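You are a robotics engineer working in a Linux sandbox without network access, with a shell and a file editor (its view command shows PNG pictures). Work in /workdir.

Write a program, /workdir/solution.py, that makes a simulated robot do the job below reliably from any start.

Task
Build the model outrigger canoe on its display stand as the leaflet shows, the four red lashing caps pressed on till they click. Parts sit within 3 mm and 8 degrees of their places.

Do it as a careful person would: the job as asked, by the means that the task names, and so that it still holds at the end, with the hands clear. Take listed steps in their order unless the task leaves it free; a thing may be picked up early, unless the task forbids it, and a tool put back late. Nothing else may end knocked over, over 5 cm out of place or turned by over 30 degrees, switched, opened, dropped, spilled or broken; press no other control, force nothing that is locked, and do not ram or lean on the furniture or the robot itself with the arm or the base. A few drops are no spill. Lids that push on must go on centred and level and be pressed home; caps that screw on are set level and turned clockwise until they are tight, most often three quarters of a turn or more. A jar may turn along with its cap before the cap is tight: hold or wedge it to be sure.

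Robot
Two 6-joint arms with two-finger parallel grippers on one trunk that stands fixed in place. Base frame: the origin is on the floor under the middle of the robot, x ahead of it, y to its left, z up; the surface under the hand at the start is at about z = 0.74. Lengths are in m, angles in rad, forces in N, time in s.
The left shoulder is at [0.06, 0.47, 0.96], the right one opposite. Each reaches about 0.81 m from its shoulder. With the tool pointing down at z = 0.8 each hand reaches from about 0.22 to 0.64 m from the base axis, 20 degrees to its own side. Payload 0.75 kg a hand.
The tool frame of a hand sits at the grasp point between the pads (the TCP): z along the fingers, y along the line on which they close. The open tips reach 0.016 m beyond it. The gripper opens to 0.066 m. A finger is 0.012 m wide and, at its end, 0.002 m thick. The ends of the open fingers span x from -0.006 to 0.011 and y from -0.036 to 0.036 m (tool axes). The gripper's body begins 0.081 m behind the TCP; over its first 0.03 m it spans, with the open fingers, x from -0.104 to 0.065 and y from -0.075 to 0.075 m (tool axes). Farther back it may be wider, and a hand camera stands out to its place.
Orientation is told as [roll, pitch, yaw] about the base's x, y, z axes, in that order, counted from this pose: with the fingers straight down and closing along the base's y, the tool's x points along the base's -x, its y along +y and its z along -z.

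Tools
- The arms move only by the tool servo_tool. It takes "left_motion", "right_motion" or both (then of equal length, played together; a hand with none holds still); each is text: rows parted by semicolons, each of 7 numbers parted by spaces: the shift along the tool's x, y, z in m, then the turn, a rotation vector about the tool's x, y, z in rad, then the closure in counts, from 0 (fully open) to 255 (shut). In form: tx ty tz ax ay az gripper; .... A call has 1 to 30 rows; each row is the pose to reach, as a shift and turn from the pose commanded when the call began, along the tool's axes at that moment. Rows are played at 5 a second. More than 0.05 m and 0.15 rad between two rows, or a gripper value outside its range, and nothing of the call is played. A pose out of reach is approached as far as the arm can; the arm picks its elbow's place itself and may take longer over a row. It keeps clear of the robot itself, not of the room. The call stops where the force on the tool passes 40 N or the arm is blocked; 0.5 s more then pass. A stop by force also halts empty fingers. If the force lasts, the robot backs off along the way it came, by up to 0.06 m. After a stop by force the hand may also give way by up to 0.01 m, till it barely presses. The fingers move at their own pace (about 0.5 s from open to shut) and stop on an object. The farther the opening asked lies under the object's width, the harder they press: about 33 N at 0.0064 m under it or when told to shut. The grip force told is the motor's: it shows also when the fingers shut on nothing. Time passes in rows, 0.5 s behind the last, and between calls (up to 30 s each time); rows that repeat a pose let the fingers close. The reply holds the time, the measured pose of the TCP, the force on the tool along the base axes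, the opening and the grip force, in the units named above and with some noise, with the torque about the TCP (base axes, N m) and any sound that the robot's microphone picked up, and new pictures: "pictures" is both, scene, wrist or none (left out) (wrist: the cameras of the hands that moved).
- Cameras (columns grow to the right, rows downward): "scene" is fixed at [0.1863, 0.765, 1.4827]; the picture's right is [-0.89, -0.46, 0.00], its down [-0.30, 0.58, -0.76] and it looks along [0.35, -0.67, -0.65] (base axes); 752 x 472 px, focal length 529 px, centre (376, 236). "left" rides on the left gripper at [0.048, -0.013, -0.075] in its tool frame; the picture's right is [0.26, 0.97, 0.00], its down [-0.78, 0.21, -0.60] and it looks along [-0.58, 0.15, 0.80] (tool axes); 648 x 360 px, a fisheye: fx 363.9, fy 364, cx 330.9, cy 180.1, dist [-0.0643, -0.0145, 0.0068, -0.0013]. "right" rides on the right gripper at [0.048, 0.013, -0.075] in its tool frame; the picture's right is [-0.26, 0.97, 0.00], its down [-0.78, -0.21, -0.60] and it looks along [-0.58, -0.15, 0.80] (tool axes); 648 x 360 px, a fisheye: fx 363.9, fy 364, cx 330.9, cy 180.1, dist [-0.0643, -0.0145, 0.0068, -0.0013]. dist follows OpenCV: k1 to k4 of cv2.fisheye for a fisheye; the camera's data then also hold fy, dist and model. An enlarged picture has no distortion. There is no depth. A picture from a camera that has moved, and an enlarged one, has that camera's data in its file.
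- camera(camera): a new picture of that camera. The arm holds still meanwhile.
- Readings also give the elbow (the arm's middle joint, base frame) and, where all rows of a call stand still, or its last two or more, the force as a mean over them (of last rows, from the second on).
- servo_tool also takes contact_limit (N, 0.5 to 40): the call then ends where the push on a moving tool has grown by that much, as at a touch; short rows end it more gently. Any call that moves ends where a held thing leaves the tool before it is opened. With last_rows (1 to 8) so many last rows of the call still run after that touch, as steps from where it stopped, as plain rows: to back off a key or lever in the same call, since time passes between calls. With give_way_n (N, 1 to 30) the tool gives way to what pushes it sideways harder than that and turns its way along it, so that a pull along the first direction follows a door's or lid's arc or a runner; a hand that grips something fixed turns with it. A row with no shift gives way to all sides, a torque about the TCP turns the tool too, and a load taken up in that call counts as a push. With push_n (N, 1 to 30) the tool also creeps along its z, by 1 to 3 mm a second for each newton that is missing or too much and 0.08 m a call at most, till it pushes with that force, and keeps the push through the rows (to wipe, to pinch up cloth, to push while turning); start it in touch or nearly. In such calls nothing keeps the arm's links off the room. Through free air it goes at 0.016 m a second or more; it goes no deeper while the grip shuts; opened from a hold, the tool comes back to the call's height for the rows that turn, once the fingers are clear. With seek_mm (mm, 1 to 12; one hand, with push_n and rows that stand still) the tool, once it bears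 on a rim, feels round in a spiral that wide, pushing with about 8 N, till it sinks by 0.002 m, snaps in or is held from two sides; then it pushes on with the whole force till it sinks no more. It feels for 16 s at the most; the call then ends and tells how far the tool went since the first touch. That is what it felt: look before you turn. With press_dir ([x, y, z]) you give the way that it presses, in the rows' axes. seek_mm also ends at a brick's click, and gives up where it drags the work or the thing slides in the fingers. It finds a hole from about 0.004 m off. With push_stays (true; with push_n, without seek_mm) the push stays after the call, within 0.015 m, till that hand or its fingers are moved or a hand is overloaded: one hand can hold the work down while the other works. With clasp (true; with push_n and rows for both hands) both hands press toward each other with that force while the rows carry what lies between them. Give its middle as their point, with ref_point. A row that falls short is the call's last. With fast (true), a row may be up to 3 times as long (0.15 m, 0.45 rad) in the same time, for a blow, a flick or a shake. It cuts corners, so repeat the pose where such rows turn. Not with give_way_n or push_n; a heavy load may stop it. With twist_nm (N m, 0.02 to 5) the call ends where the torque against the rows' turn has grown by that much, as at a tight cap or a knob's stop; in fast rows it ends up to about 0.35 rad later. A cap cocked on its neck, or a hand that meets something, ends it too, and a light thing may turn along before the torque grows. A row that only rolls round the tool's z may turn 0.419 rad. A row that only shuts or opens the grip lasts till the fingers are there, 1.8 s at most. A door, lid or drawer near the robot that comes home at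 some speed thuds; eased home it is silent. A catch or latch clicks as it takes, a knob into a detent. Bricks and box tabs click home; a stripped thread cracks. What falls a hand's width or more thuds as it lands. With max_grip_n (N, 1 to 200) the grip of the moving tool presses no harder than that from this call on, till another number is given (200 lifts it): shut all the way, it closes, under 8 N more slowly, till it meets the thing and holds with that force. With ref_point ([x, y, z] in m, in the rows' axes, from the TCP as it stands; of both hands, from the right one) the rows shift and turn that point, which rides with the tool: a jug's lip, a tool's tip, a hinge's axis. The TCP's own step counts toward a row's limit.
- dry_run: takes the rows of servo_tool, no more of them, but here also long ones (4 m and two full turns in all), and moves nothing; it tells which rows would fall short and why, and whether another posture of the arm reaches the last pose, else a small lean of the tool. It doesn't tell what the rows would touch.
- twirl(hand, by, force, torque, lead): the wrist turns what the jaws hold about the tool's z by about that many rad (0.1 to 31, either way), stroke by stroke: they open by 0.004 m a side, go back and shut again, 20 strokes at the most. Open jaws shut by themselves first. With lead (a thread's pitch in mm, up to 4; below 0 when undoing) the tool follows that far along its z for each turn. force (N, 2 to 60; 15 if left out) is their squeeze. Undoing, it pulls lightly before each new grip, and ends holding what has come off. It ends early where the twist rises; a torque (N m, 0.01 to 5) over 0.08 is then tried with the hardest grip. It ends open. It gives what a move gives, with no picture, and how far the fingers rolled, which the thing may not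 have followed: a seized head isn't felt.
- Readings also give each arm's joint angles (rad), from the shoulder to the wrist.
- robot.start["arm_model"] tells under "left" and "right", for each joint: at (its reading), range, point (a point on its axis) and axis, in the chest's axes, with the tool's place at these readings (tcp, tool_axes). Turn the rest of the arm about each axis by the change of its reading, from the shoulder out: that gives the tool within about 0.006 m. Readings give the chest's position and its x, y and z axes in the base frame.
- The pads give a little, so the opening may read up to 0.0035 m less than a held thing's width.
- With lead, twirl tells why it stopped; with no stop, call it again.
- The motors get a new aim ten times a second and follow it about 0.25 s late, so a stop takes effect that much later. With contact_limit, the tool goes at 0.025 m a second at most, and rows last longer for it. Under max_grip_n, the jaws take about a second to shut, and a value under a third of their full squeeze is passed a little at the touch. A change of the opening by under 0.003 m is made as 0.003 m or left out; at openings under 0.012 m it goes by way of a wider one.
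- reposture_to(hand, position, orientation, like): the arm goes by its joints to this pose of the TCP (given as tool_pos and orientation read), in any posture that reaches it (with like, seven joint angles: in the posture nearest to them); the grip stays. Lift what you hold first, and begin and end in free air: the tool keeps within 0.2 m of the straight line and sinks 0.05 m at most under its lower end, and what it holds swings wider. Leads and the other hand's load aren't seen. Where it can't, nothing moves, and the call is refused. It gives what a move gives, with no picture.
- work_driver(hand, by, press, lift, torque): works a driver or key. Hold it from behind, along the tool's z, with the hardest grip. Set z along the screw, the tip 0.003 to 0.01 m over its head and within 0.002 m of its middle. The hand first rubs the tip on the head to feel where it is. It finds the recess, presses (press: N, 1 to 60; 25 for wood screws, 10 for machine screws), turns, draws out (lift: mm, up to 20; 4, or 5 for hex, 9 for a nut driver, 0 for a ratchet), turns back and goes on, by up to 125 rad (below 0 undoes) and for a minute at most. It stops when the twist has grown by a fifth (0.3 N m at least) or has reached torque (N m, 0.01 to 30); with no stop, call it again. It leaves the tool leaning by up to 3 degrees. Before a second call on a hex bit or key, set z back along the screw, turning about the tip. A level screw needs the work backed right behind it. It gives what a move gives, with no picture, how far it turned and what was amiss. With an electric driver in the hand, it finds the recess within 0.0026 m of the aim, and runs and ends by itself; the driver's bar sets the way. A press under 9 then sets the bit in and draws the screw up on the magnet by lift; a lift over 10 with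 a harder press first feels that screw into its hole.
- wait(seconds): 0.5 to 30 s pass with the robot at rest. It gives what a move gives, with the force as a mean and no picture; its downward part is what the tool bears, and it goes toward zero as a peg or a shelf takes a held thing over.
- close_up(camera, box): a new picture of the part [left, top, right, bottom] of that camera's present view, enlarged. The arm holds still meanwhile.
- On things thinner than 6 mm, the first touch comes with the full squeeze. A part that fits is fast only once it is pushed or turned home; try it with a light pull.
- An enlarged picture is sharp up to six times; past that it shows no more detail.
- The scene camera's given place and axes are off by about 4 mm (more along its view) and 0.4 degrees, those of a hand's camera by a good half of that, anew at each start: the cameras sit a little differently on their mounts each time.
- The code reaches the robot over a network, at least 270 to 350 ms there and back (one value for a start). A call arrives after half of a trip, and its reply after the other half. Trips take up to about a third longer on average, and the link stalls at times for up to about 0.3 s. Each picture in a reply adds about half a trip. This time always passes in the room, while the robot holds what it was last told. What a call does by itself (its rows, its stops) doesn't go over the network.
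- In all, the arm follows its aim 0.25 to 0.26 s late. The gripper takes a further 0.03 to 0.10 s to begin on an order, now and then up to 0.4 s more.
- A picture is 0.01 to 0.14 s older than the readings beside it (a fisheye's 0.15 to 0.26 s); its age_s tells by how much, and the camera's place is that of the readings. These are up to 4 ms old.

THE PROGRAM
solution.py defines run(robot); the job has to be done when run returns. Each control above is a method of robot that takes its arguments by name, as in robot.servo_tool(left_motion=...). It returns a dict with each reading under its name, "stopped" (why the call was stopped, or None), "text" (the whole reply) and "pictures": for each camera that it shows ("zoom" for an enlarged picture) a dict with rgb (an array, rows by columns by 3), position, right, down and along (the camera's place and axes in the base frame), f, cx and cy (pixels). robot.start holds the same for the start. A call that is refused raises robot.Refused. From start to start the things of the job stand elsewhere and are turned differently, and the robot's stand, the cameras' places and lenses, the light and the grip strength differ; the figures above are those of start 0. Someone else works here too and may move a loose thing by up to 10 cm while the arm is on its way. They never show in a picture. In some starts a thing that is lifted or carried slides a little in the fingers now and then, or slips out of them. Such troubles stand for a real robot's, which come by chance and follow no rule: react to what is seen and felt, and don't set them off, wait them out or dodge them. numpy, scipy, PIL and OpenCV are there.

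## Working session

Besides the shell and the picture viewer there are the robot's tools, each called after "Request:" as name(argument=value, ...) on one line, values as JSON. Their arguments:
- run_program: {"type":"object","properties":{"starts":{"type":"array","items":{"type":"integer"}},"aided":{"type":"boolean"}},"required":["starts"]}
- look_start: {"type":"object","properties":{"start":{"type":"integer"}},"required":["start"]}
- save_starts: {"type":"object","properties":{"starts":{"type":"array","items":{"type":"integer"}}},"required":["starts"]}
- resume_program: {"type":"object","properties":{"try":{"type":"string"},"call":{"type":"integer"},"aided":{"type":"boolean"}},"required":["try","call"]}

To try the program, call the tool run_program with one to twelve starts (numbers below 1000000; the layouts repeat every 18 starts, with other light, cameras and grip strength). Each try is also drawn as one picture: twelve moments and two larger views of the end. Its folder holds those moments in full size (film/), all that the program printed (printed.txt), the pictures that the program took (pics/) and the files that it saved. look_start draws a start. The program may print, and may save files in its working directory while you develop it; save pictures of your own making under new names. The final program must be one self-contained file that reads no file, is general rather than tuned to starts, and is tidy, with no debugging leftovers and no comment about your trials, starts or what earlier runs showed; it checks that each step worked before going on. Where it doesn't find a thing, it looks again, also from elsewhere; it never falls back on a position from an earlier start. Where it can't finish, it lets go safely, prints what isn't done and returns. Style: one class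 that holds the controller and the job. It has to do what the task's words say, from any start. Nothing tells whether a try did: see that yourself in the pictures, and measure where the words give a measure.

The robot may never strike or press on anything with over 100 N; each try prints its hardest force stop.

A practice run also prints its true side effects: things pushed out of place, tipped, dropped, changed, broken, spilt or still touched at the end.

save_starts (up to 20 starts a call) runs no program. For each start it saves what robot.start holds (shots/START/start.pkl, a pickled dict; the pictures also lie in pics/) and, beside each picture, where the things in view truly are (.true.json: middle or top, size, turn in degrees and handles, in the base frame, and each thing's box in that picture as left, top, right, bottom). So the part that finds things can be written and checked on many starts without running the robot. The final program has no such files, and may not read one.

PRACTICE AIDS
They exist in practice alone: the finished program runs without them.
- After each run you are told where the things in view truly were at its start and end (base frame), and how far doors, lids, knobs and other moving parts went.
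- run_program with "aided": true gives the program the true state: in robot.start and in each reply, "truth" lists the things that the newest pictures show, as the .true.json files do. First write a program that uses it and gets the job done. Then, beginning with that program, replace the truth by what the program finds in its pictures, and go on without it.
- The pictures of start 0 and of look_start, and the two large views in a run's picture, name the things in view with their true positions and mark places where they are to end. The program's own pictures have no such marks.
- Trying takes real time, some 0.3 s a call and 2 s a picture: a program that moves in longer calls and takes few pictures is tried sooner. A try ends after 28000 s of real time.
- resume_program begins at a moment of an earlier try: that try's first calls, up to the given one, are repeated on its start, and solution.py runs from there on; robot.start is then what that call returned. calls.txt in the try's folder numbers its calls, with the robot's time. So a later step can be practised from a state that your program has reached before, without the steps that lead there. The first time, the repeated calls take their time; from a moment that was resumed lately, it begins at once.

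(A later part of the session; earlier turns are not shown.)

```bash
cd /workdir/dev; export OMP_NUM_THREADS=1 OPENBLAS_NUM_THREADS=1; export PYTHONPATH=$PYTHONPATH:/workdir/dev; (python t20.py 2,3,6,8 > /tmp/t20a.txt 2>&1 &) ; (python t20.py 9,10,17,5 > /tmp/t20b.txt 2>&1 &) ; cd /workdir; cat src/hands.py
```

```text
from core import *

REST = np.array([0.24, 0.42, 1.07])
# Parts of a larger radius don't fit into a close picture of their joints.
LONG = 0.035


class Hands(Core):
    def note(self, *words):
        pass

    # -------------------------------------------------------------- looking

    def look(self, camera, things, points=None, margin=0.012):
        """Photographs the points, or else the things, and fits the things to the picture."""
        if points is None:
            points = np.concatenate([apply(self.pose(thing), thing.form.corners) for thing in things])
        return self.match(self.photograph(camera, points, margin), things)

    def viewpoint(self, hand, points, distances, busy=(), across=(), unlike=(), without=()):
        """A pose from which the hand's camera sees the points, apart from the busy points and not along the ways across."""
        arm, centre, now = self.arms[hand], np.mean(points, 0), self.joints(hand)
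        ahead, options = apply(arm.camera.T, unit(np.array([0, -0.25, 1]))) - arm.camera.T[:3, 3], []
        for yaw, pitch, roll, distance in self.random.uniform([-2.4, -1.0, -0.6, distances[0]], [2.4, 0.9, 0.6, distances[1]], (500, 4)):
            R = rotation(Z * (yaw - 0.5 * SIDE[hand])) @ rotation(Y * pitch) @ rotation(X * roll) @ DOWN
            eye = centre - R @ ahead * distance
            options.append((frame(R, eye - R @ arm.camera.T[:3, 3]), eye))
        here = self.pose(arm.camera)
        if unit(apply(inverse(here), centre)) @ unit([0, -0.2, 1]) > 0.9 and distances[0] * 0.8 < norm(here[:3, 3] - centre) < distances[1] * 1.1:
            options.append((self.tool(hand), here[:3, 3]))
        rated = []
        for T, eye in options:
            q, ray = self.solve(hand, T), unit(centre - eye)
            if leeway(q) > 0.1 and q[2] > STRETCHED + 0.05 and T[0, 3] > 0.16 and ray[2] < -0.25:
                cost = norm(centre - eye) / distances[1] + 0.1 * norm(q - now) + sum(2 * (ray @ way) ** 2 for way in across) + sum(3 * max(0, ray @ way + 0.2) ** 2 for way in unlike)
                rated.append((cost + max(0, 0.3 - leeway(q)), T, q, eye))
        bodies = [(form, W) for thing, form, W, _ in self.bodies(arm.camera)
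                  if not any(thing is t for t in without) and not (thing == "finger" and norm(W[:3, 3] - self.tool(hand)[:3, 3]) < 0.04)]
        solid, best = self.obstacles(hand), (np.inf, None)
        for cost, T, q, eye in sorted(rated, key=lambda option: option[0]):
            if cost >= best[0]:
                break
            if self.clearance(hand, q, solid, self.opening(hand), self.load(hand)) > 0.025 and (
                    not len(busy) or self.clearance(hand, q, busy, WIDEST) > 0.028):
                shown = unhidden(points - eye, np.arange(len(points)), [(form, shifted(W, -eye), -1 * MM) for form, W in bodies])
                best = min(best, (cost + 3 * (1 - len(shown) / len(points)), T), key=lambda option: option[0])
        return best[1]

    def travel(self, hand, T, opening=None, insist=True):
        """Goes to T around all that is in the way, setting the fingers to the opening meanwhile; the other hand may have to yield."""
        goal = self.solve(hand, T)
        if leeway(goal) < -0.04:
            raise Setback("out of the %s hand's reach" % hand)
        try:
            path = self.route(hand, goal, max(opening or 0, self.opening(hand)), not insist)
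        except Setback:
            if not insist:
                raise
            self.retire(OTHER[hand], False)
            return self.travel(hand, T, opening, False)
        if opening is not None:
            self.arms[hand].closure = int(np.interp(opening, *CLOSURES))
        self.play(hand, path, 0.25)

    def peer(self, hand, points, distances, opening=WIDEST, **demands):
        """Takes the hand to a viewpoint, if there is one."""
        T = self.viewpoint(hand, points, distances, **demands)
        if T is not None:
            self.travel(hand, T, None if self.arms[hand].load else opening)
        return T is not None

    def retire(self, hand, insist=True):
        """Takes the hand out of the way, turned so that what it holds has room."""
        load, points = self.load(hand), self.cloud()
        poses = [frame(rotation(Z * yaw) @ DOWN, REST * [1, SIDE[hand], 1]) for yaw in (0, np.pi / 2, -np.pi / 2)]
        T = max(poses, key=lambda T: min(0.025, self.clearance(hand, self.solve(hand, T), points, WIDEST, load))) if load else poses[0]
        if norm((self.tool(hand) - T)[:3, 3]) > 0.04:
            self.travel(hand, T, None if load else WIDEST, insist)

    # -------------------------------------------------------------- choosing grasps

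    def goal(self, step):
        """Where a step's part belongs, given where the parts that hold it are."""
        frames = [self.pose(host.thing) @ inverse(host.T) @ step.T for host in step.hosts]
        points = np.array([apply(W, point) for W, point in zip(frames, step.points)])
        R = frames[0][:3, :3]
        if len(points) == 2:
            R = swing(R @ unit(step.points[1] - step.points[0]), unit(points[1] - points[0])) @ R
        return frame(R, points.mean(0) - R @ step.points.mean(0))

    def awkwardness(self, hand, T, width, lift=0.04):
        """A cost for the hand to stand at each T, go up by lift and back off, minding only its joints and the table."""
        q = self.solve(hand, T)
        room = leeway(q)
        free = (room > 0.03) & (tip_height(T, spread_for(width)) > TABLE) & (headroom(T, BODY[hand].corners) > 7 * MM)
        near = T[free]
        free[free] = np.minimum(*[leeway(self.solve(hand, shifted(near, way))) for way in (Z * lift, near[..., :3, 2] * -0.045)]) > 0
        lean = np.arccos(np.clip(-T[..., 2, 2], -1, 1))
        return np.where(free, 3 * np.maximum(0, 0.3 - room) + 4 * np.maximum(0, STRETCHED + 0.1 - q[..., 2]) + 0.5 * lean**2, np.inf)

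    def tightness(self, hand, T, width, points):
        """A cost for how near the points the hand comes at T and on its way in."""
        gap = self.clearance(hand, self.solve(hand, T), points, spread_for(width), furniture=False)
        if gap < 2.5 * MM or self.clearance(hand, self.solve(hand, T @ frame(p=Z * -0.045)), points, spread_for(width), furniture=False) < 4 * MM:
            return np.inf
        return max(0, 1 - gap / (8 * MM))

    def stances(self, name, W, hand, points, lift=0.04, askew=0):
        """For each grasp of a part at W, the least cost, and the turn of the part that has it."""
        spec = KINDS[name]
        points = points[norm(points - apply(W, spec.form.centre), axis=1) < spec.form.radius + 0.33]
        tools, widths = skewed(W @ spec.tools, spec.widths, askew)
        tools = raised(tools, widths)
        rough = self.awkwardness(hand, tools, widths, lift) + np.where(widths > WIDEST - 6 * MM, np.inf, 0)
        costs, turns = np.full(len(tools), np.inf), np.zeros(len(tools), int)
        for i, width in enumerate(widths[:, 0]):
            for j in np.argsort(rough[i]):
                if rough[i, j] >= costs[i] - 0.1:
                    break
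                costs[i], turns[i] = min((costs[i], turns[i]), (rough[i, j] + self.tightness(hand, tools[i, j], width, points), j))
        return costs, turns

    def free_hands(self, thing=None):
        return [hand for hand, arm in self.arms.items() if arm.load is None or arm.load is thing]

    def access(self, thing, without=()):
        """The cost of taking up a part, and how far askew the fingers have to come for it."""
        points = self.cloud([thing, *without])
        for askew in (0,) if thing.kind not in ("seat", "boom", "prow") or thing.parent else (0, 0.35, -0.35, 0.7, -0.7, 0.95, -0.95):
            cost = min([self.stances(thing.kind, self.pose(thing), hand, points, askew=askew)[0].min() for hand in self.free_hands(thing)], default=np.inf)
            if np.isfinite(cost):
                return cost + 3 * abs(askew), askew
        return np.inf, 0

    @staticmethod
    def leverage(step):
        """For each grasp, a cost for being beside the part's weight and far from its joints."""
        spec = KINDS[step.kind]
        return np.array([norm((g.point - spec.weight_at)[:2]) / 0.06 + norm(g.point - step.points.mean(0)) / 0.15 for g in spec.grasps])

    def blind(self, step, hand, T, width):
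        """Tells whether the single joint of a long part that is held at T is hidden from that hand's own camera."""
        form, camera = KINDS[step.kind].form, self.arms[hand].camera
        if form.radius < LONG or len(step.points) > 1:
            return False
        back = inverse(camera.T)
        points = apply(back @ T, thinned((form.skin + 0.7 * MM * form.normals)[norm(form.skin - step.points[0], axis=1) < 0.012], 40))
        covers = [(form, back @ T, -0.2 * MM), *[(finger, back @ frame(p=Y * side * width / 2), MM) for side, finger in FINGERS.items()]]
        pixels = self.pixels(camera, points)
        return len(unhidden(points, np.nonzero(((pixels > 0) & (pixels < camera.size)).all(1))[0], covers)) < 0.15 * len(points)

    def blindness(self, step, hand):
        """For each grasp, a cost for the part's being right before the lens of the hand's camera, or its joint out of sight."""
        spec = KINDS[step.kind]
        gaps = cKDTree(spec.form.skin).query([apply(grasp.T, self.arms[hand].camera.T[:3, 3]) for grasp in spec.grasps])[0]
        return 3 * np.clip(2 - gaps / 0.023, 0, 1) + [1.2 * self.blind(step, hand, inverse(grasp.T), grasp.width) for grasp in spec.grasps]

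    def free_spots(self, thing, points, keep_out=np.zeros((0, 3))):
        """Poses in which the part could be put down on the table, with a cost for each."""
        spec, (near, far, right, left) = KINDS[thing.kind], self.table
        low = cKDTree(np.concatenate([points[::3], keep_out[::3]])[:, :2])
        upright = spec.rests[0][2, 2] > 0.999
        for count in (700, 4000):
            poses = np.array([placed(x, y, TABLE / MM, yaw) @ rest for rest in spec.rests[:2] + spec.rests[:1]
                              for x, y, yaw in self.random.uniform([near / MM, right / MM, 0], [far / MM, left / MM, 7], (count, 3))])
            outline = thinned(spec.form.skin, 40) @ poses[:, :2, :3].transpose(0, 2, 1) + poses[:, None, :2, 3]
            room = np.minimum(low.query(outline, distance_upper_bound=0.06)[0].min(1), 0.06)
            free = ((outline > [near + 0.025, right]) & (outline < [far, left])).all((1, 2)) & (room > 0.018)
            if free.sum() > 40:
                break
        return poses[free], ((0.06 - room) / 0.04 + (poses[:, 2, 2] < 0.999) * 1.5 * upright)[free]

    def pair_gap(self, spec, hand, mine, theirs):
        """The gap between the two grippers when they hold one part, the grasps given by their flat indices."""
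        key = (mine, theirs)[::SIDE[hand]]
        if key not in spec.gaps:
            (A, a), (B, b) = [(spec.tools.reshape(-1, 4, 4)[i], spread_for(spec.widths[i // len(spec.turns), 0])) for i in key]
            spec.gaps[key] = -1 if A[:3, 2] @ B[:3, 2] > 0.55 or norm(apply(A, PAD) - apply(B, PAD)) < 0.018 else min(
                gripper_gap("left", apply(inverse(A) @ B, gripper_points("right", b, 5)), a),
                gripper_gap("right", apply(inverse(B) @ A, gripper_points("left", a, 5)), b))
        return spec.gaps[key]

    def plan(self, thing, finish, changes=2):
        """The cheapest way to end up holding a part, given the cost of finishing with each hand and grasp.

        Gives the cost and the first hold: hand, grasp, turn of the part, and the change of grasp that follows, if any.
        """
        spec, points, held = KINDS[thing.kind], self.cloud([thing]), getattr(thing.parent, "hand", None)
        count, askew, hands = len(spec.grasps), 0 if held else self.access(thing)[1], self.free_hands(thing)
        if held:
            start = {held: (np.where(np.arange(count) == self.nearest_grasp(thing)[0], 0, np.inf), np.zeros(count, int))}
        else:
            start = {hand: self.stances(thing.kind, self.pose(thing), hand, points, askew=askew) for hand in hands}
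        values = {hand: finish[hand] if hand in hands else np.full(count, np.inf) for hand in HANDS}
        nexts, stops = {hand: [None] * count for hand in hands}, None
        for depth in range(changes + 1):
            cost, hand, i = min((cost, hand, i) for hand in start for i, cost in enumerate(start[hand][0] + values[hand]))
            if cost < 3 * (depth + 1) or depth == changes or all(np.isinf(costs).all() for costs in values.values()):
                return cost, Record(hand=hand, grasp=spec.grasps[i], turn=spec.turns[start[hand][1][i]], change=nexts[hand][i], askew=askew)
            stops = stops or self.stops(thing, points)
            better = {hand: values[hand].copy() for hand in HANDS}
            for hand, change in itertools.product(hands, (self.relay, self.handover)):
                for i, cost, how in change(spec, hand, stops, values, points):
                    if cost < better[hand][i]:
                        better[hand][i], nexts[hand][i] = cost, how
            values = better

    def stops(self, thing, points):
        """Poses on the table and in the air in which a part could change its grasp, with each hand's cost of each grasp there."""
        spec = KINDS[thing.kind]
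        spots, costs = self.free_spots(thing, points)
        some = np.argsort(costs + 4 * np.abs(spots[:, 1, 3]) + self.random.uniform(0, 1.5, len(costs)))[:40 if len(spec.turns) > 2 else 160]
        air = np.array([frame(R, centre - R @ spec.weight_at) for R, centre in zip(
            Rotation.random(250, self.random).as_matrix(), self.random.uniform([0.27, -0.07, 0.93], [0.4, 0.07, 1.04], (250, 3)))])
        solid = cKDTree(points)
        air = air[[len(spec.turns) <= 2 and solid.query(apply(W, thinned(spec.form.skin, 40)))[0].min() > 0.05
                   and apply(W, spec.form.corners)[:, 2].min() > TABLE + 0.05 for W in air]]
        table = {hand: self.awkwardness(hand, raised(spots[some, None, None] @ spec.tools, spec.widths), spec.widths) for hand in HANDS}
        aloft = {hand: 0.3 * self.awkwardness(hand, air[:, None, None] @ spec.tools, spec.widths, 0) for hand in HANDS}
        return Record(spots=spots[some], spot_costs=costs[some], table=table, air=air, aloft=aloft)

    def relay(self, spec, hand, stops, values, points):
        """For each of the hand's grasps, the best place to put the part down and take it anew."""
        def checked(hand, costs, spot):
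            """The least of the costs (by grasp and turn) at a spot that has room for the hand."""
            for flat in np.argsort(costs, axis=None)[:6]:
                i, j = divmod(flat, costs.shape[1])
                if np.isfinite(costs[i, j]):
                    width = spec.grasps[i].width
                    cost = costs[i, j] + self.tightness(hand, raised(stops.spots[spot] @ spec.tools[i, j], width), width, points[::2])
                    if np.isfinite(cost):
< truncated lines 232-347 >
...ts part around a point between the fingers."""
        things = [thing, *(self.fingers(camera.parent) if point is not None else [])]
        points = None if point is None else [point, *[apply(self.pose(finger), PAD) for finger in things[1:]]]
        scores = self.look(camera, things, points, 0.02 if point is None else min(0.045, 0.012 + thing.form.radius))
        self.note("  sighted", thing.kind, scores)
        if scores[0] < (FAIR if point is None else POOR) and not self.regain(thing, [camera]).any():
            self.lose(thing, "the %s is not where it was" % thing.kind)

    def slack(self, thing):
        """How a thing may have shifted, in the fingers, in its joints or where it stands: a frame, and mm and rad along its axes."""
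        if hasattr(thing.parent, "hand"):
            spins = thing.parent.grasp.spins
            return self.pads(thing.parent.hand), np.array([6 - 4 * spins, 0.5, 6]), np.array([0.02, 0.4 - 0.2 * spins, 0.02 + 0.2 * spins])
        if thing.parent:
            return self.pose(thing), np.array([2, 2, 4]), np.array([0.05, 0.05, 0.1])
        return frame(p=self.middle(thing)), np.array([5, 5, 2]), np.array([0.04, 0.04, 0.15])

    def regain(self, thing, cameras):
        """Searches pictures of a whole thing for it near its last pose; gives their scores, or zeros if they don't show it."""
        W, (about, shift, turn) = self.pose(thing), self.slack(thing)
        views = [self.expose(self.photograph(camera, apply(W, thing.form.corners), 0.03), self.things) for camera in cameras]
        steps = self.random.normal(size=(1500, 6)) * np.r_[shift * MM, turn]
        poses = np.array([about @ twist(step) for step in steps]) @ inverse(about) @ W
        best = best_poses(views, thing.form, poses, 0.3 * shift + 0.6, 0.15 * turn + 0.01, apply(inverse(W), about[:3, 3]), 8, about[:3, :3])[0][0]
        before, results = self.remember(), []
        for T, handicap in ((W, 0), (best, 0.03)):
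            thing.T = inverse(self.pose(thing.parent)) @ T
            self.loosen(thing, 0.2 * shift + 0.4, 0.1 * turn + 0.01, about)
            scores = np.nan_to_num([self.match(view, [thing])[0] for view in views], nan=POOR)
            results.append((scores.mean() - handicap, scores, self.remember()))
            self.restore(before)
        _, scores, memory = max(results, key=lambda result: result[0])
        shown = scores.max() > (FAIR if scores.min() >= POOR else GOOD + 0.06)
        self.restore(memory if shown else before)
        self.note("  REGAIN", thing.kind, *[result[1].round(2) for result in results], (untwist(inverse(about) @ self.pose(thing) @ inverse(W) @ about) * 1e3).round(1))
        return scores * shown

    def open_and_leave(self, hand):
        arm = self.arms[hand]
        arm.load = None
        self.grip(hand, spread_for(arm.grasp.width))
        self.slide(hand, self.tool(hand) @ frame(p=-Z * 0.045), 0.1)

    def release(self, hand, parent):
        self.attach(self.arms[hand].load, parent)
        self.open_and_leave(hand)

    def carry(self, hand, W):
        """Takes the held part to the pose W."""
        T = W @ inverse(self.arms[hand].load.T)
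        self.make_room(hand, [T, shifted(T, Z * 0.04), shifted(T, Z * -0.03)], self.load(hand))
        self.travel(hand, T)

    def grounded(self, hand, T):
        """The tool's pose T, moved up or down till the held part or the fingertips just reach the table."""
        arm = self.arms[hand]
        lowest = (T @ arm.load.T)[..., 2, :] @ np.c_[arm.load.form.corners, np.ones(len(arm.load.form.corners))].T
        return shifted(T, (TABLE - np.minimum(lowest.min(-1), tip_height(T, spread_for(arm.grasp.width)) - 1.5 * MM))[..., None] * Z)

    def put_down(self, hand, W):
        thing = self.arms[hand].load
        self.carry(hand, shifted(W, Z * 0.025))
        self.loosen_grip(hand)
        self.sighted(self.arms[hand].camera, thing)
        T = self.grounded(hand, np.array([W @ inverse(thing.T), self.tool(hand)]))
        fits = np.isfinite(self.awkwardness(hand, T, self.arms[hand].grasp.width)) & [angle(*T) < 0.25, True]
        if not fits.any():
            raise Setback("the %s has turned in the fingers" % thing.kind)
        for height in (0.006, -0.001):
            self.slide(hand, shifted(T[fits.argmax()], Z * height), 0.04, learn=height > 0)
        self.release(hand, None)
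        self.lay(thing, 2, 0.05)
        thing.fallen = True
        self.sighted(self.arms[hand].camera, thing)

    def loosen_grip(self, hand):
        """Allows for the held part's having crept in the fingers, which keep it midway between them."""
        arm, pads = self.arms[hand], self.pads(hand)
        thing, spec, (i, j) = arm.load, KINDS[arm.load.kind], self.nearest_grasp(arm.load)
        self.loosen(thing, [1, 0.3, 1], [0.01, 0.035, 0.01 + 0.015 * arm.grasp.spins], pads)
        aside = apply(thing.T @ spec.turns[j], spec.grasps[i].point)[1]
        self.assume(thing, shifted(self.pose(thing), -aside * pads[:3, 1]), [999, 0.4, 999], 99, arm, pads)

    def set_aside(self, hand, keep_out=np.zeros((0, 3))):
        """Puts the held part down on a free spot of the table; if the hand can't lean as far as that takes, the part is left to tip over."""
        thing, points, width = self.arms[hand].load, self.cloud(), self.arms[hand].grasp.width
        spots, costs = self.free_spots(thing, points, keep_out)
        costs, level = costs + 3 * norm(spots[:, :2, 3] - [0.4, 0.25 * SIDE[hand]], axis=1), spots @ inverse(thing.T)
        upright = unit(np.cross(level[:, :3, 2], -Z)) * np.arccos(np.clip(-level[:, 2, 2:3], -1, 1))
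        for share in (0, 0.15, 0.3, 0.6, 1):
            tools = level.copy()
            tools[:, :3, :3] = Rotation.from_rotvec(share * upright).as_matrix() @ level[:, :3, :3]
            tools = self.grounded(hand, tools)
            totals = costs + self.awkwardness(hand, tools, width) + 150 * np.maximum(0, (tools - level)[:, 2, 3] - 5 * MM)
            for i in np.argsort(totals)[:60]:
                if np.isfinite(totals[i] + self.tightness(hand, tools[i], width, points)):
                    return self.put_down(hand, tools[i] @ thing.T)
        raise Setback("no place to put the %s down" % thing.kind)

    def ground(self, points, without=None):
        """The height of the table, the stand's board or a rack under these points."""
        height = TABLE + 0 * points[..., 0]
        for thing in self.things:
            if thing.kind in TOPS and thing.found and thing is not without:
                over = (np.abs(apply(inverse(self.pose(thing)), points)[..., :2]) < TOPS[thing.kind][:2]).all(-1)
                height = np.where(over, TABLE + TOPS[thing.kind][2], height)
        return height

    def resting(self, thing):
        """The pose at rest on the ground that is nearest to a thing's own."""
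        spec, W = KINDS[thing.kind], self.pose(thing)
        rest = max((rest @ turn for rest in spec.rests for turn in spec.turns), key=lambda rest: rest[2, :3] @ W[2, :3])
        yaw = heading(frame(swing(W[:3, :3] @ rest[2, :3], Z) @ W[:3, :3] @ rest[:3, :3].T))
        weight = apply(W, spec.weight_at)
        return frame(rotation(Z * yaw), [*weight[:2], self.ground(weight, thing)]) @ rest

    def lay(self, thing, shift, turn, about=None):
        """Takes it that a thing has come to rest on the table, near its present pose."""
        self.put(thing, None, self.resting(thing))
        self.loosen(thing, [shift, shift, 0.2], [0.002, 0.002, turn], about)

    def fetch(self, thing, finish, most=3):
        """Gets hold of a part, changing the grasp up to so many times; gives the hand."""
        for changes in np.minimum((3, 2, 2, 1, 1, 0), most):
            if not hasattr(thing.parent, "hand"):
                self.uncover(thing)
            cost, hold = self.plan(thing, finish, changes)
            self.note("plan %.2f" % cost, hold.hand, hold.grasp.point * 1e3, hold.grasp.T[:3, 2], hold.change and ("handover" if hold.change.taker else "relay"))
            if np.isinf(cost) and hasattr(thing.parent, "hand") and most:
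                self.set_aside(thing.parent.hand)
                continue
            if np.isinf(cost):
                break
            if hasattr(thing.parent, "hand"):
                self.rename(thing, KINDS[thing.kind].turns[self.nearest_grasp(thing)[1]])
            else:
                self.rename(thing, hold.turn)
                self.pick(thing, hold.hand, hold.grasp, hold.askew)
                self.slide(hold.hand, shifted(self.tool(hold.hand), Z * 0.035))
            if not hold.change:
                return hold.hand
            if hold.change.taker:
                self.carry(hold.hand, hold.change.T)
                self.rename(thing, hold.change.turn)
                self.loosen_grip(hold.hand)
                self.pick(thing, OTHER[hold.hand], hold.change.taker)
                self.slide(hold.hand, self.tool(hold.hand) @ frame(p=-Z * 0.03), 0.1)
                self.retire(hold.hand)
            else:
                self.put_down(hold.hand, hold.change.T)
        raise Setback("no way to take the %s to its place" % thing.kind)

    def poke_poses(self, hand, point, points, way=0 * X):
        """Poses in which the shut fingertips rest on a point from above and can be drawn this way; the best first, each with its cost."""
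        turns = self.random.uniform([-np.pi, -0.8, -0.5], [np.pi, 0.8, 0.5], (800, 3)) * np.c_[np.ones(800), self.random.random((800, 2)) ** 0.7]
        tools = np.array([frame(rotation(Z * yaw) @ rotation([roll, lean, 0]) @ DOWN, point) for yaw, lean, roll in turns])
        tools = np.array([T @ frame(p=np.array([-3.5 + np.clip(T[2, 0] * 15, -3, 3), 0, -16]) * MM) for T in tools])
        costs = np.maximum(self.awkwardness(hand, tools, 0), self.awkwardness(hand, shifted(tools, way), 0))
        for i in np.argsort(costs)[:np.isfinite(costs).sum()]:
            if all(self.clearance(hand, self.solve(hand, shifted(tools[i], Z * 0.012 + share * way)), points, 0) > 8 * MM for share in (0, 1)):
                yield costs[i], tools[i]

    def rake(self, thing):
        """Puts the fingertips behind a low part that can't be grasped where it lies, and draws it to where it can."""
        W, points, options = self.pose(thing), self.cloud([thing]), []
        skin, weight = apply(W, thing.form.skin), apply(W, KINDS[thing.kind].weight_at)
        ground = self.ground(weight)
        solid = cKDTree(points[np.abs(points[:, 2] - ground - 0.016) < 0.014, :2])
        for ahead, far in itertools.product([rotation(Z * np.pi * i / 6) @ X for i in range(12)], (0.035, 0.07)):
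            way, inline = ahead * far, skin[np.abs((skin - weight) @ np.cross(Z, ahead)) < 0.006]
            spot = np.r_[(weight + ahead * (((inline - weight) @ ahead).min() - 0.008))[:2], ground + 0.0055]
            gaps = [solid.query((skin[::3] + share * way)[:, :2])[0].min() for share in np.linspace(0, 1, 6)]
            if min(gaps) > min(gaps[0] - MM, 0.008) and skin[:, 0].min() + way[0] > self.table[0] + 0.02 and skin[:, 2].max() < ground + 0.035:
                thing.T = shifted(W, way)
                access, thing.T = self.access(thing)[0], W
                options += [(cost + access + 2 * max(0, 1 - gaps[-1] / 0.03), hand, T, way + ahead * 0.005) for hand in self.free_hands()
                            if np.isfinite(access) for cost, T in itertools.islice(self.poke_poses(hand, spot, points, way), 1)]
        if not options:
            raise Setback("no way to take the %s" % thing.kind)
        _, hand, T, way = min(options, key=lambda option: option[0])
        self.note("rake", thing.kind, hand, way, T[:3, 2])
        above = Z * (skin[:, 2].max() - ground)
        self.make_room(hand, [T, shifted(T, way), shifted(T, Z * 0.04)])
        self.travel(hand, shifted(T, above + Z * 0.012), 0)
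        self.sighted(self.arms[hand].camera, thing)
        T = shifted(T, (apply(self.pose(thing), KINDS[thing.kind].weight_at) - weight) * [1, 1, 0])
        for offset in (above, 0 * Z, way, way + Z * 0.04):
            self.slide(hand, shifted(T, offset), 0.04, learn=offset is above)
        thing.T = shifted(thing.T, way * 0.7)
        self.lose(thing, "the %s has been drawn nearer" % thing.kind, fallen=True)

    def uncover(self, thing):
        """Puts aside the loose parts that keep the hands from a thing."""
        while np.isinf(self.access(thing)[0]):
            loose = sorted((other for other in self.loose() if other is not thing and not other.blocked),
                           key=lambda other: norm(self.middle(other) - self.middle(thing)) - other.form.radius)[:5]
            for count in (1, 2, 3):
                cost, group = min([(self.access(thing, group)[0] + sum(other.form.radius for other in group) / 0.06, group)
                                   for group in itertools.combinations(loose, count)], key=lambda option: option[0], default=(np.inf, ()))
                if np.isfinite(cost):
                    break
            else:
                if thing.parent:
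                    raise Setback("no way to take the %s off" % thing.kind)
                self.rake(thing)
            thing.blocked, middle = True, self.middle(thing)
            try:
                self.park(min(group, key=lambda other: self.access(other)[0]), middle + circle(0, 0, 0, 70) * MM)
            finally:
                thing.blocked = False

    def loose(self):
        return [thing for thing in self.things if thing.found and thing.parent is None and KINDS[thing.kind].grasps and thing.kind != "stand"]

    def parking(self, thing, keep_out):
        """For each hand and grasp, the cost of putting a part down on a free spot of the table."""
        spec = KINDS[thing.kind]
        spots, costs = self.free_spots(thing, self.cloud([thing]), keep_out)
        tools = raised(spots[np.argsort(costs)[:80], None, None] @ spec.tools, spec.widths)
        if len(tools) < 3:
            raise Setback("no place to put the %s down" % thing.kind)
        return {hand: np.sort(self.awkwardness(hand, tools, spec.widths).min(2), 0)[:3].mean(0) for hand in HANDS}

    def park(self, thing, keep_out):
        """Moves a part to a free spot of the table."""
        self.note("park", thing.kind)
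        self.set_aside(self.fetch(thing, self.parking(thing, keep_out)), keep_out)

    @staticmethod
    def distrust(step, hand):
        """For each grasp, a cost for its being like one with which the part did not go in."""
        tools = KINDS[step.kind].tools
        return sum(3 * (norm(tools[..., :3, :] - T[:3], axis=(-2, -1)).min(1) < 0.6) for side, T in step.failures if side == hand)

    def finishing(self, step, thing):
        points = self.cloud([thing])
        return {hand: 1.5 * self.stances(step.kind, self.goal(step), hand, points, step.depth + 0.02)[0] + self.leverage(step)
                + self.blindness(step, hand) + self.distrust(step, hand) for hand in HANDS}
```

View /workdir/v/a.png

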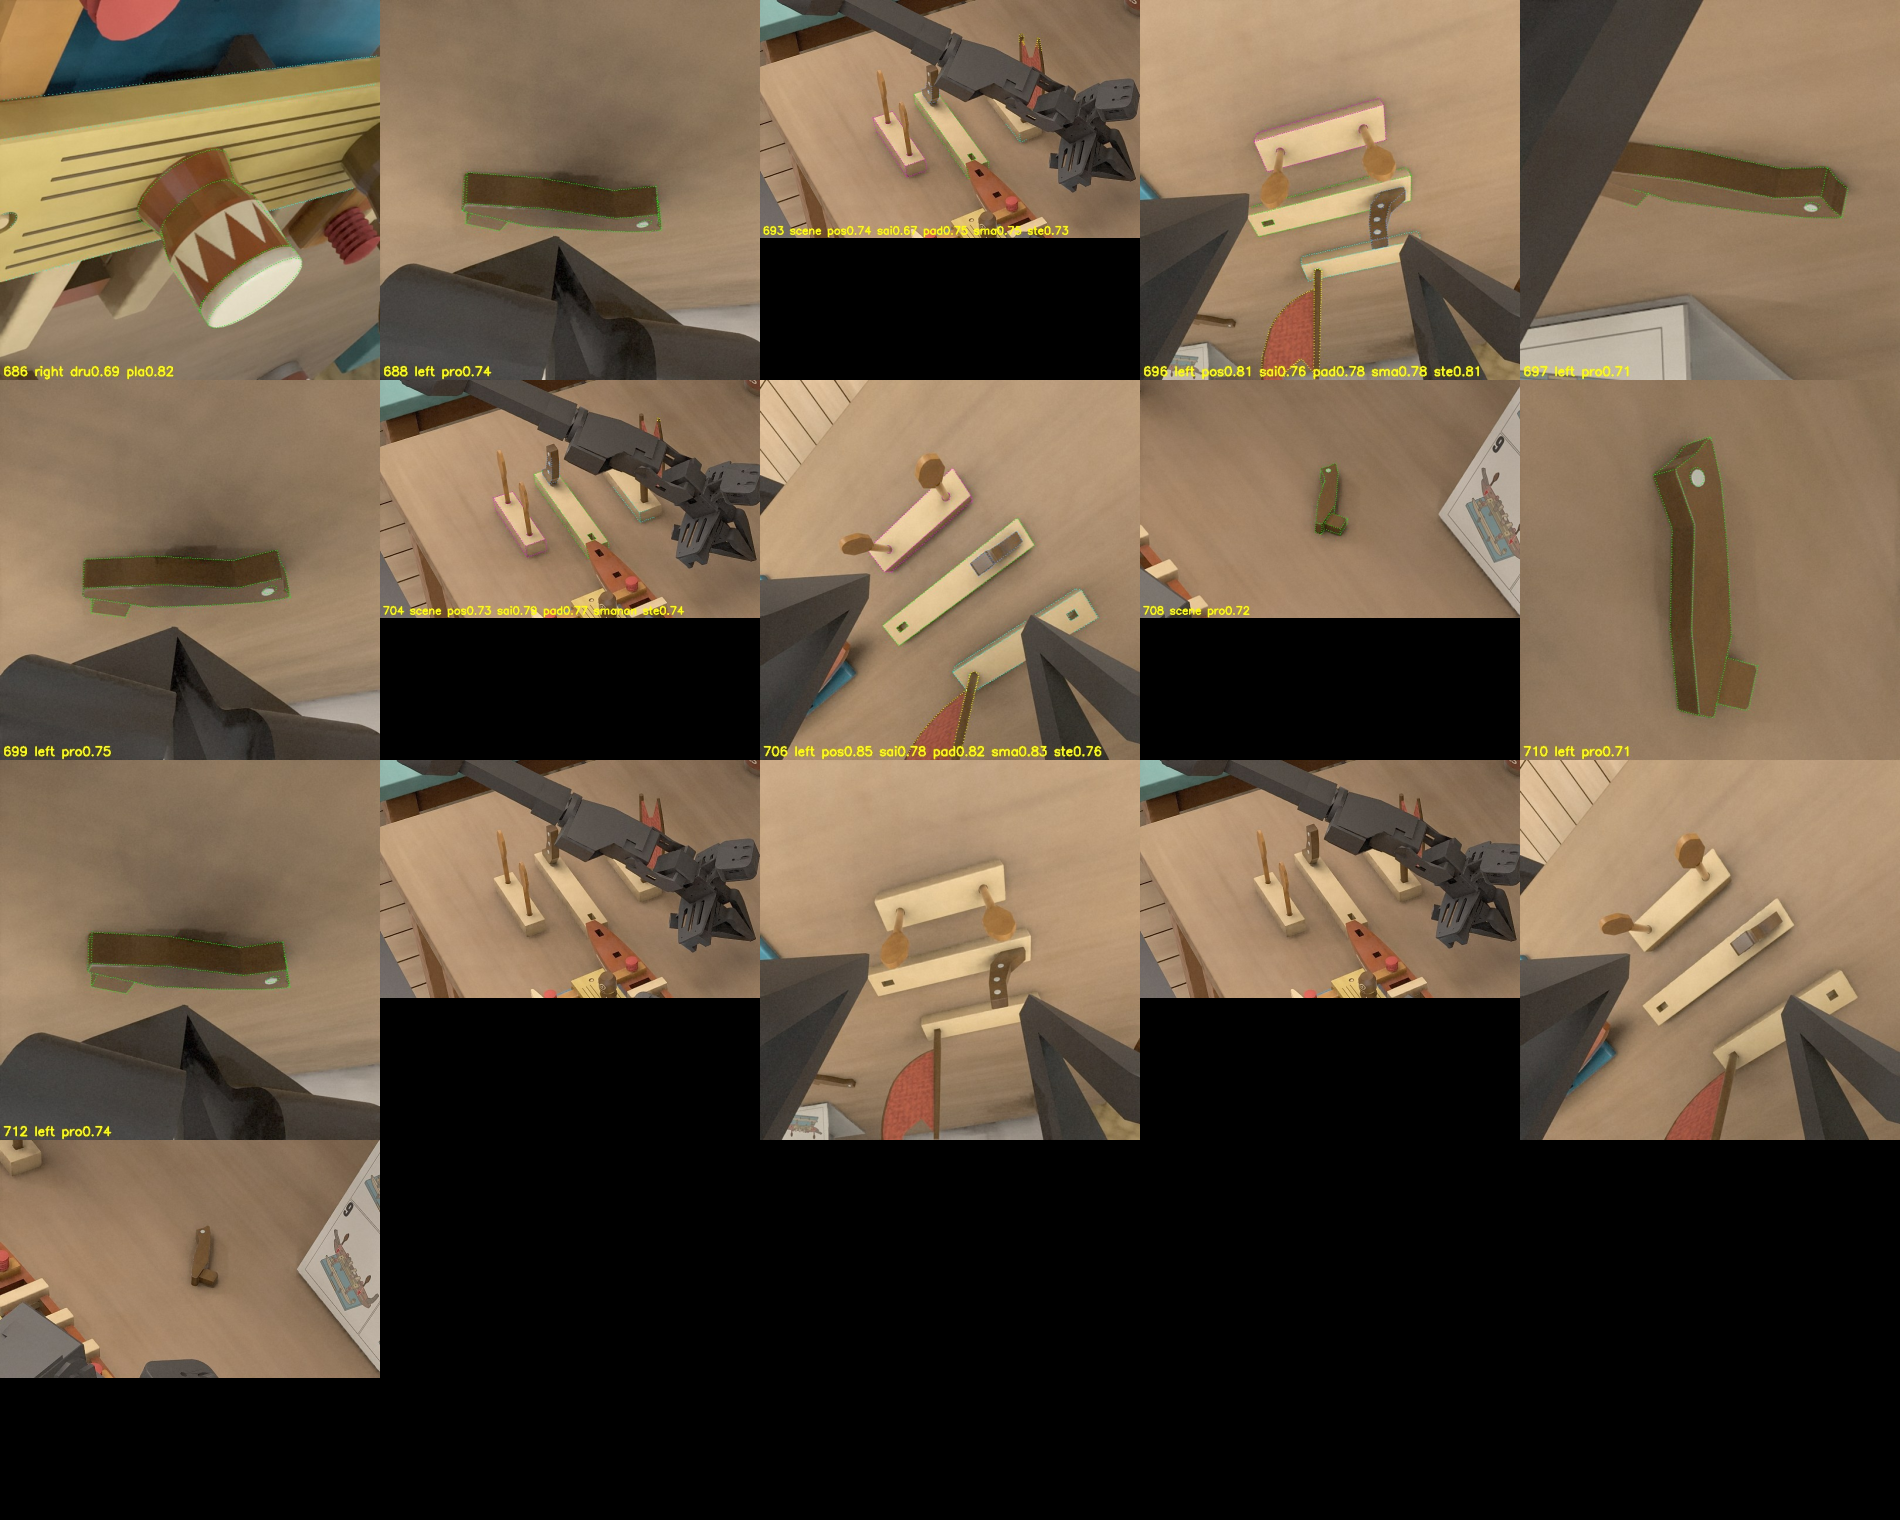

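```bash
cd /workdir; sed -n 1,30p src/core.py; grep -n "def " src/core.py; cat src/body.py
```

```text
from kit import *

# The shares of an outline that a picture has to bear out.
POOR, FAIR, GOOD = 0.38, 0.5, 0.62
# Near its force limit the robot may drop both arms' aims between two calls.
OVERLOAD = 34
WORK_AREA = np.array([[0.21, -0.66], [0.76, 0.66]])
# The series of the tangent, which makes the fisheye's formula fit a pinhole camera.
PINHOLE = (1 / 3, 2 / 15, 17 / 315, 62 / 2835)
CELLS = np.array([(x, y, TABLE + 0.008) for x in np.arange(0.27, 0.73, 0.025) for y in np.arange(-0.575, 0.58, 0.025)])


class Setback(Exception):
    """A step did not go as planned."""


class Core:
    def __init__(self, robot):
        self.robot, self.reading = robot, robot.start
        self.covariance, self.things, self.arms, self.nodes = np.zeros((0, 0)), [], {}, []
        self.random, self.steps, self.clicks = np.random.default_rng(0), leaflet(), 0
        for hand in HANDS:
            arm = self.arms[hand] = Record(
                hand=hand, base=self.node(None, frame(p=SHOULDER[hand]), spread([5, 5, 2], 0.006)),
                offset=np.zeros(6), offset_at=self.reserve(np.diag([0.02, 0.012, 0.015, 0.05, 0.04, 0.03]) ** 2),
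                wobble=np.zeros(6), wobble_at=self.reserve(np.diag(WOBBLE) ** 2),
                aim=None, closure=0, lag=LAG.copy(), seen_from=self.joints(hand), load=None, grasp=None, held_at=0)
            mount = inverse(self.read_tool(hand)) @ camera_frame(robot.start["pictures"][hand])
            arm.camera = self.camera(hand, arm, mount, spread([1.8, 1.8, 2.8], 0.004))
        self.scene = self.camera("scene", None, camera_frame(robot.start["pictures"]["scene"]), spread([4, 4, 6], 0.007))
18:    def __init__(self, robot):
35:    def call(self, control, **arguments):
47:    def reserve(self, covariance):
53:    def node(self, parent, T, covariance, **fields):
57:    def camera(self, name, parent, T, covariance):
63:    def add(self, name):
68:    def the(self, name):
71:    def read_tool(self, hand):
75:    def joints(self, hand):
78:    def frames(self, hand, q):
83:    def solve(self, hand, T):
88:    def tool(self, hand):
91:    def opening(self, hand):
94:    def pose(self, node):
100:    def middle(self, thing):
103:    def sensitivity(self, node):
115:    def nudge(self, change):
121:    def remember(self):
125:    def restore(self, memory):
130:    def loosen(self, thing, shift, turn, about=None):
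135:    def put(self, thing, parent, T):
140:    def attach(self, thing, parent):
147:    def assume(self, thing, W, shift, turn, host=None, about=None):
157:    def age(self, arm):
169:    def pixels(camera, points):
174:    def photograph(self, camera, points, margin=0.008):
189:    def fingers(self, arm):
193:    def bodies(self, eye):
203:    def covers(self, view):
211:    def expose(self, view, ignored=()):
217:    def outlines(self, view, things, count=300):
229:    def seen_sensitivity(self, view, things, lines):
233:    def align(self, view, things):
283:    def match(self, view, things):
304:    def rides_on(self, thing, carrier):
307:    def cloud(self, without=()):
313:    def arm_cloud(self, hand, q, opening, load=None):
319:    def load(self, hand):
323:    def slots(self, name):
329:    def unknown(self):
339:    def obstacles(self, hand):
343:    def clearance(self, hand, q, points, opening, load=None, furniture=True):
365:    def route(self, hand, goal, opening, brushing):
371:        def length(a, b):
374:        def free(a, b, margin):
384:        def exits(q):
403:    def lag(self, arm, q, way):
409:    def lag_scale(q):
414:    def aim(self, hand):
425:    def send(self, hand, aims, **options):
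443:    def play(self, hand, path, speed=0.2, learn=True, **options):
461:    def learn(self, arm, aim, way, gain):
470:    def inch(self, hand, way, gain=0.3):
477:    def slide(self, hand, T, speed=0.06, **options):
483:    def grip(self, hand, opening, **options):
from sight import *

# ------------------------------------------------------------------ the gripper

FINGERS = {side: finger_shape(side) for side in (-1, 1)}
PAD = np.array([3.5, 0, 11]) * MM
TIP = PAD + Z * 0.005
WIDEST = 0.066
CLOSURES = ([0, 0.0099, 0.019, 0.035, 0.05, WIDEST], [255, 220, 180, 120, 60, 0])
STIFFNESS = np.array([43, 265, 227, 10.4, 37, 10.4])
WOBBLE = np.array([1.5, 2, 2, 3, 3, 3]) * 1e-3
# Friction leaves each joint this far from its aim (rad), after turning backward and forward.
LAG = np.array([[3.8, 52, 11.5, 2.6, 4.7, 4.5], [-3.1, 2.5, -1, -3.6, -5.2, -3.2]]) * 1e-3
# A joint that moves at all ends up about this far from where it should.
JITTER = np.array([1.3, 2.5, 2.5, 2.2, 2.8, 2.5]) * 1e-3


def gripper_body(hand):
    """The rail, wrist, motor and camera."""
    y = -13 * SIDE[hand]
    return [box(-23, 23, -79, 79, -109, -74), box(-37, 32, -34, 34, -225, -100), box(-110, -37, -26, 26, -149, -97), box(23, 69, y - 15, y + 15, -99, -72)]


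JAWS = [*[loft([oblong(-2, 9, 0, s * 2, 16), oblong(-32, 32, s * 5, s * 28, -62)]) for s in (-1, 1)],
        *[box(-32, 32, s * 5, s * 28, -80, -62) for s in (-1, 1)]]
BODY = {hand: shape(*gripper_body(hand)) for hand in HANDS}
GRIPPER = {hand: shape(*JAWS, *gripper_body(hand)) for hand in HANDS}
GRIPPER_SIDES = np.array([-1, 1, -1, 1, 0, 0, 0, 0])
GRIPPER_SLACK = np.array([0, 0, 2, 2, 4, 4, 4, 3]) * MM
LIMBS = {1: shape(box(-30, 85, -55, 55, -30, 325)), 2: shape(box(-28, 28, -42, 42, -25, 300))}


def gripper_gap(hand, points, opening):
    """The least gap between the gripper and points in the tool's frame."""
    near = points[(np.abs(points - [-0.02, 0, -0.1]) < [0.125, 0.115, 0.155]).all(1)]
    if not len(near):
        return 0.03
    planes = GRIPPER[hand].planes[:, :6]
    reach = planes[..., 3] - planes[..., 1] * GRIPPER_SIDES[:, None] * opening / 2 - GRIPPER_SLACK[:, None]
    return (planes[..., :3].reshape(-1, 3) @ near.T + reach.reshape(-1, 1)).reshape(-1, 6, len(near)).max(1).min()


def gripper_points(hand, opening, step=1):
    """Points on the gripper's surface, in the tool's frame."""
    return np.concatenate([BODY[hand].skin[::6 * step**2], *[form.skin[::step] + Y * side * opening / 2 for side, form in FINGERS.items()]])


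def tip_height(T, opening):
    """How high the lowest corner of the fingertips is."""
    x, y, z, height = np.moveaxis(T[..., 2, :], -1, 0)
    return height + z * 0.016 + np.minimum(x * -0.002, x * 0.009) - np.abs(y) * (opening / 2 + 0.002)


def headroom(T, corners):
    """How far points that ride on T (one pose or many) are from the table, and from the bench and the feet of the arms."""
    x, z = (T[..., i, :3] @ corners.T + T[..., i, 3:] for i in (0, 2))
    return np.minimum(z - TABLE, np.minimum(np.maximum(x - 0.18, z - 0.835), np.maximum(x - 0.13, z - 1.02))).min(-1)


def spread_for(width):
    """The opening with which the fingers go around something of this width."""
    return np.minimum(WIDEST, width + 13 * MM)


def raised(T, width):
    """A grasp's pose, moved up a little where the fingertips would touch the table."""
    return shifted(T, np.clip(TABLE + 1.5 * MM - tip_height(T, spread_for(width)), 0, 5 * MM)[..., None] * Z)


def skewed(T, width, askew):
    """A grasp's pose turned about the vertical, and the width it has to span: the fingers turn the part as they close."""
    R, pad = rotation(Z * askew), T[..., :3, :3] @ PAD + T[..., :3, 3]
    return shifted(frame(R) @ T, pad - pad @ R.T), width / math.cos(askew) + 0.022 * abs(math.tan(askew))
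```

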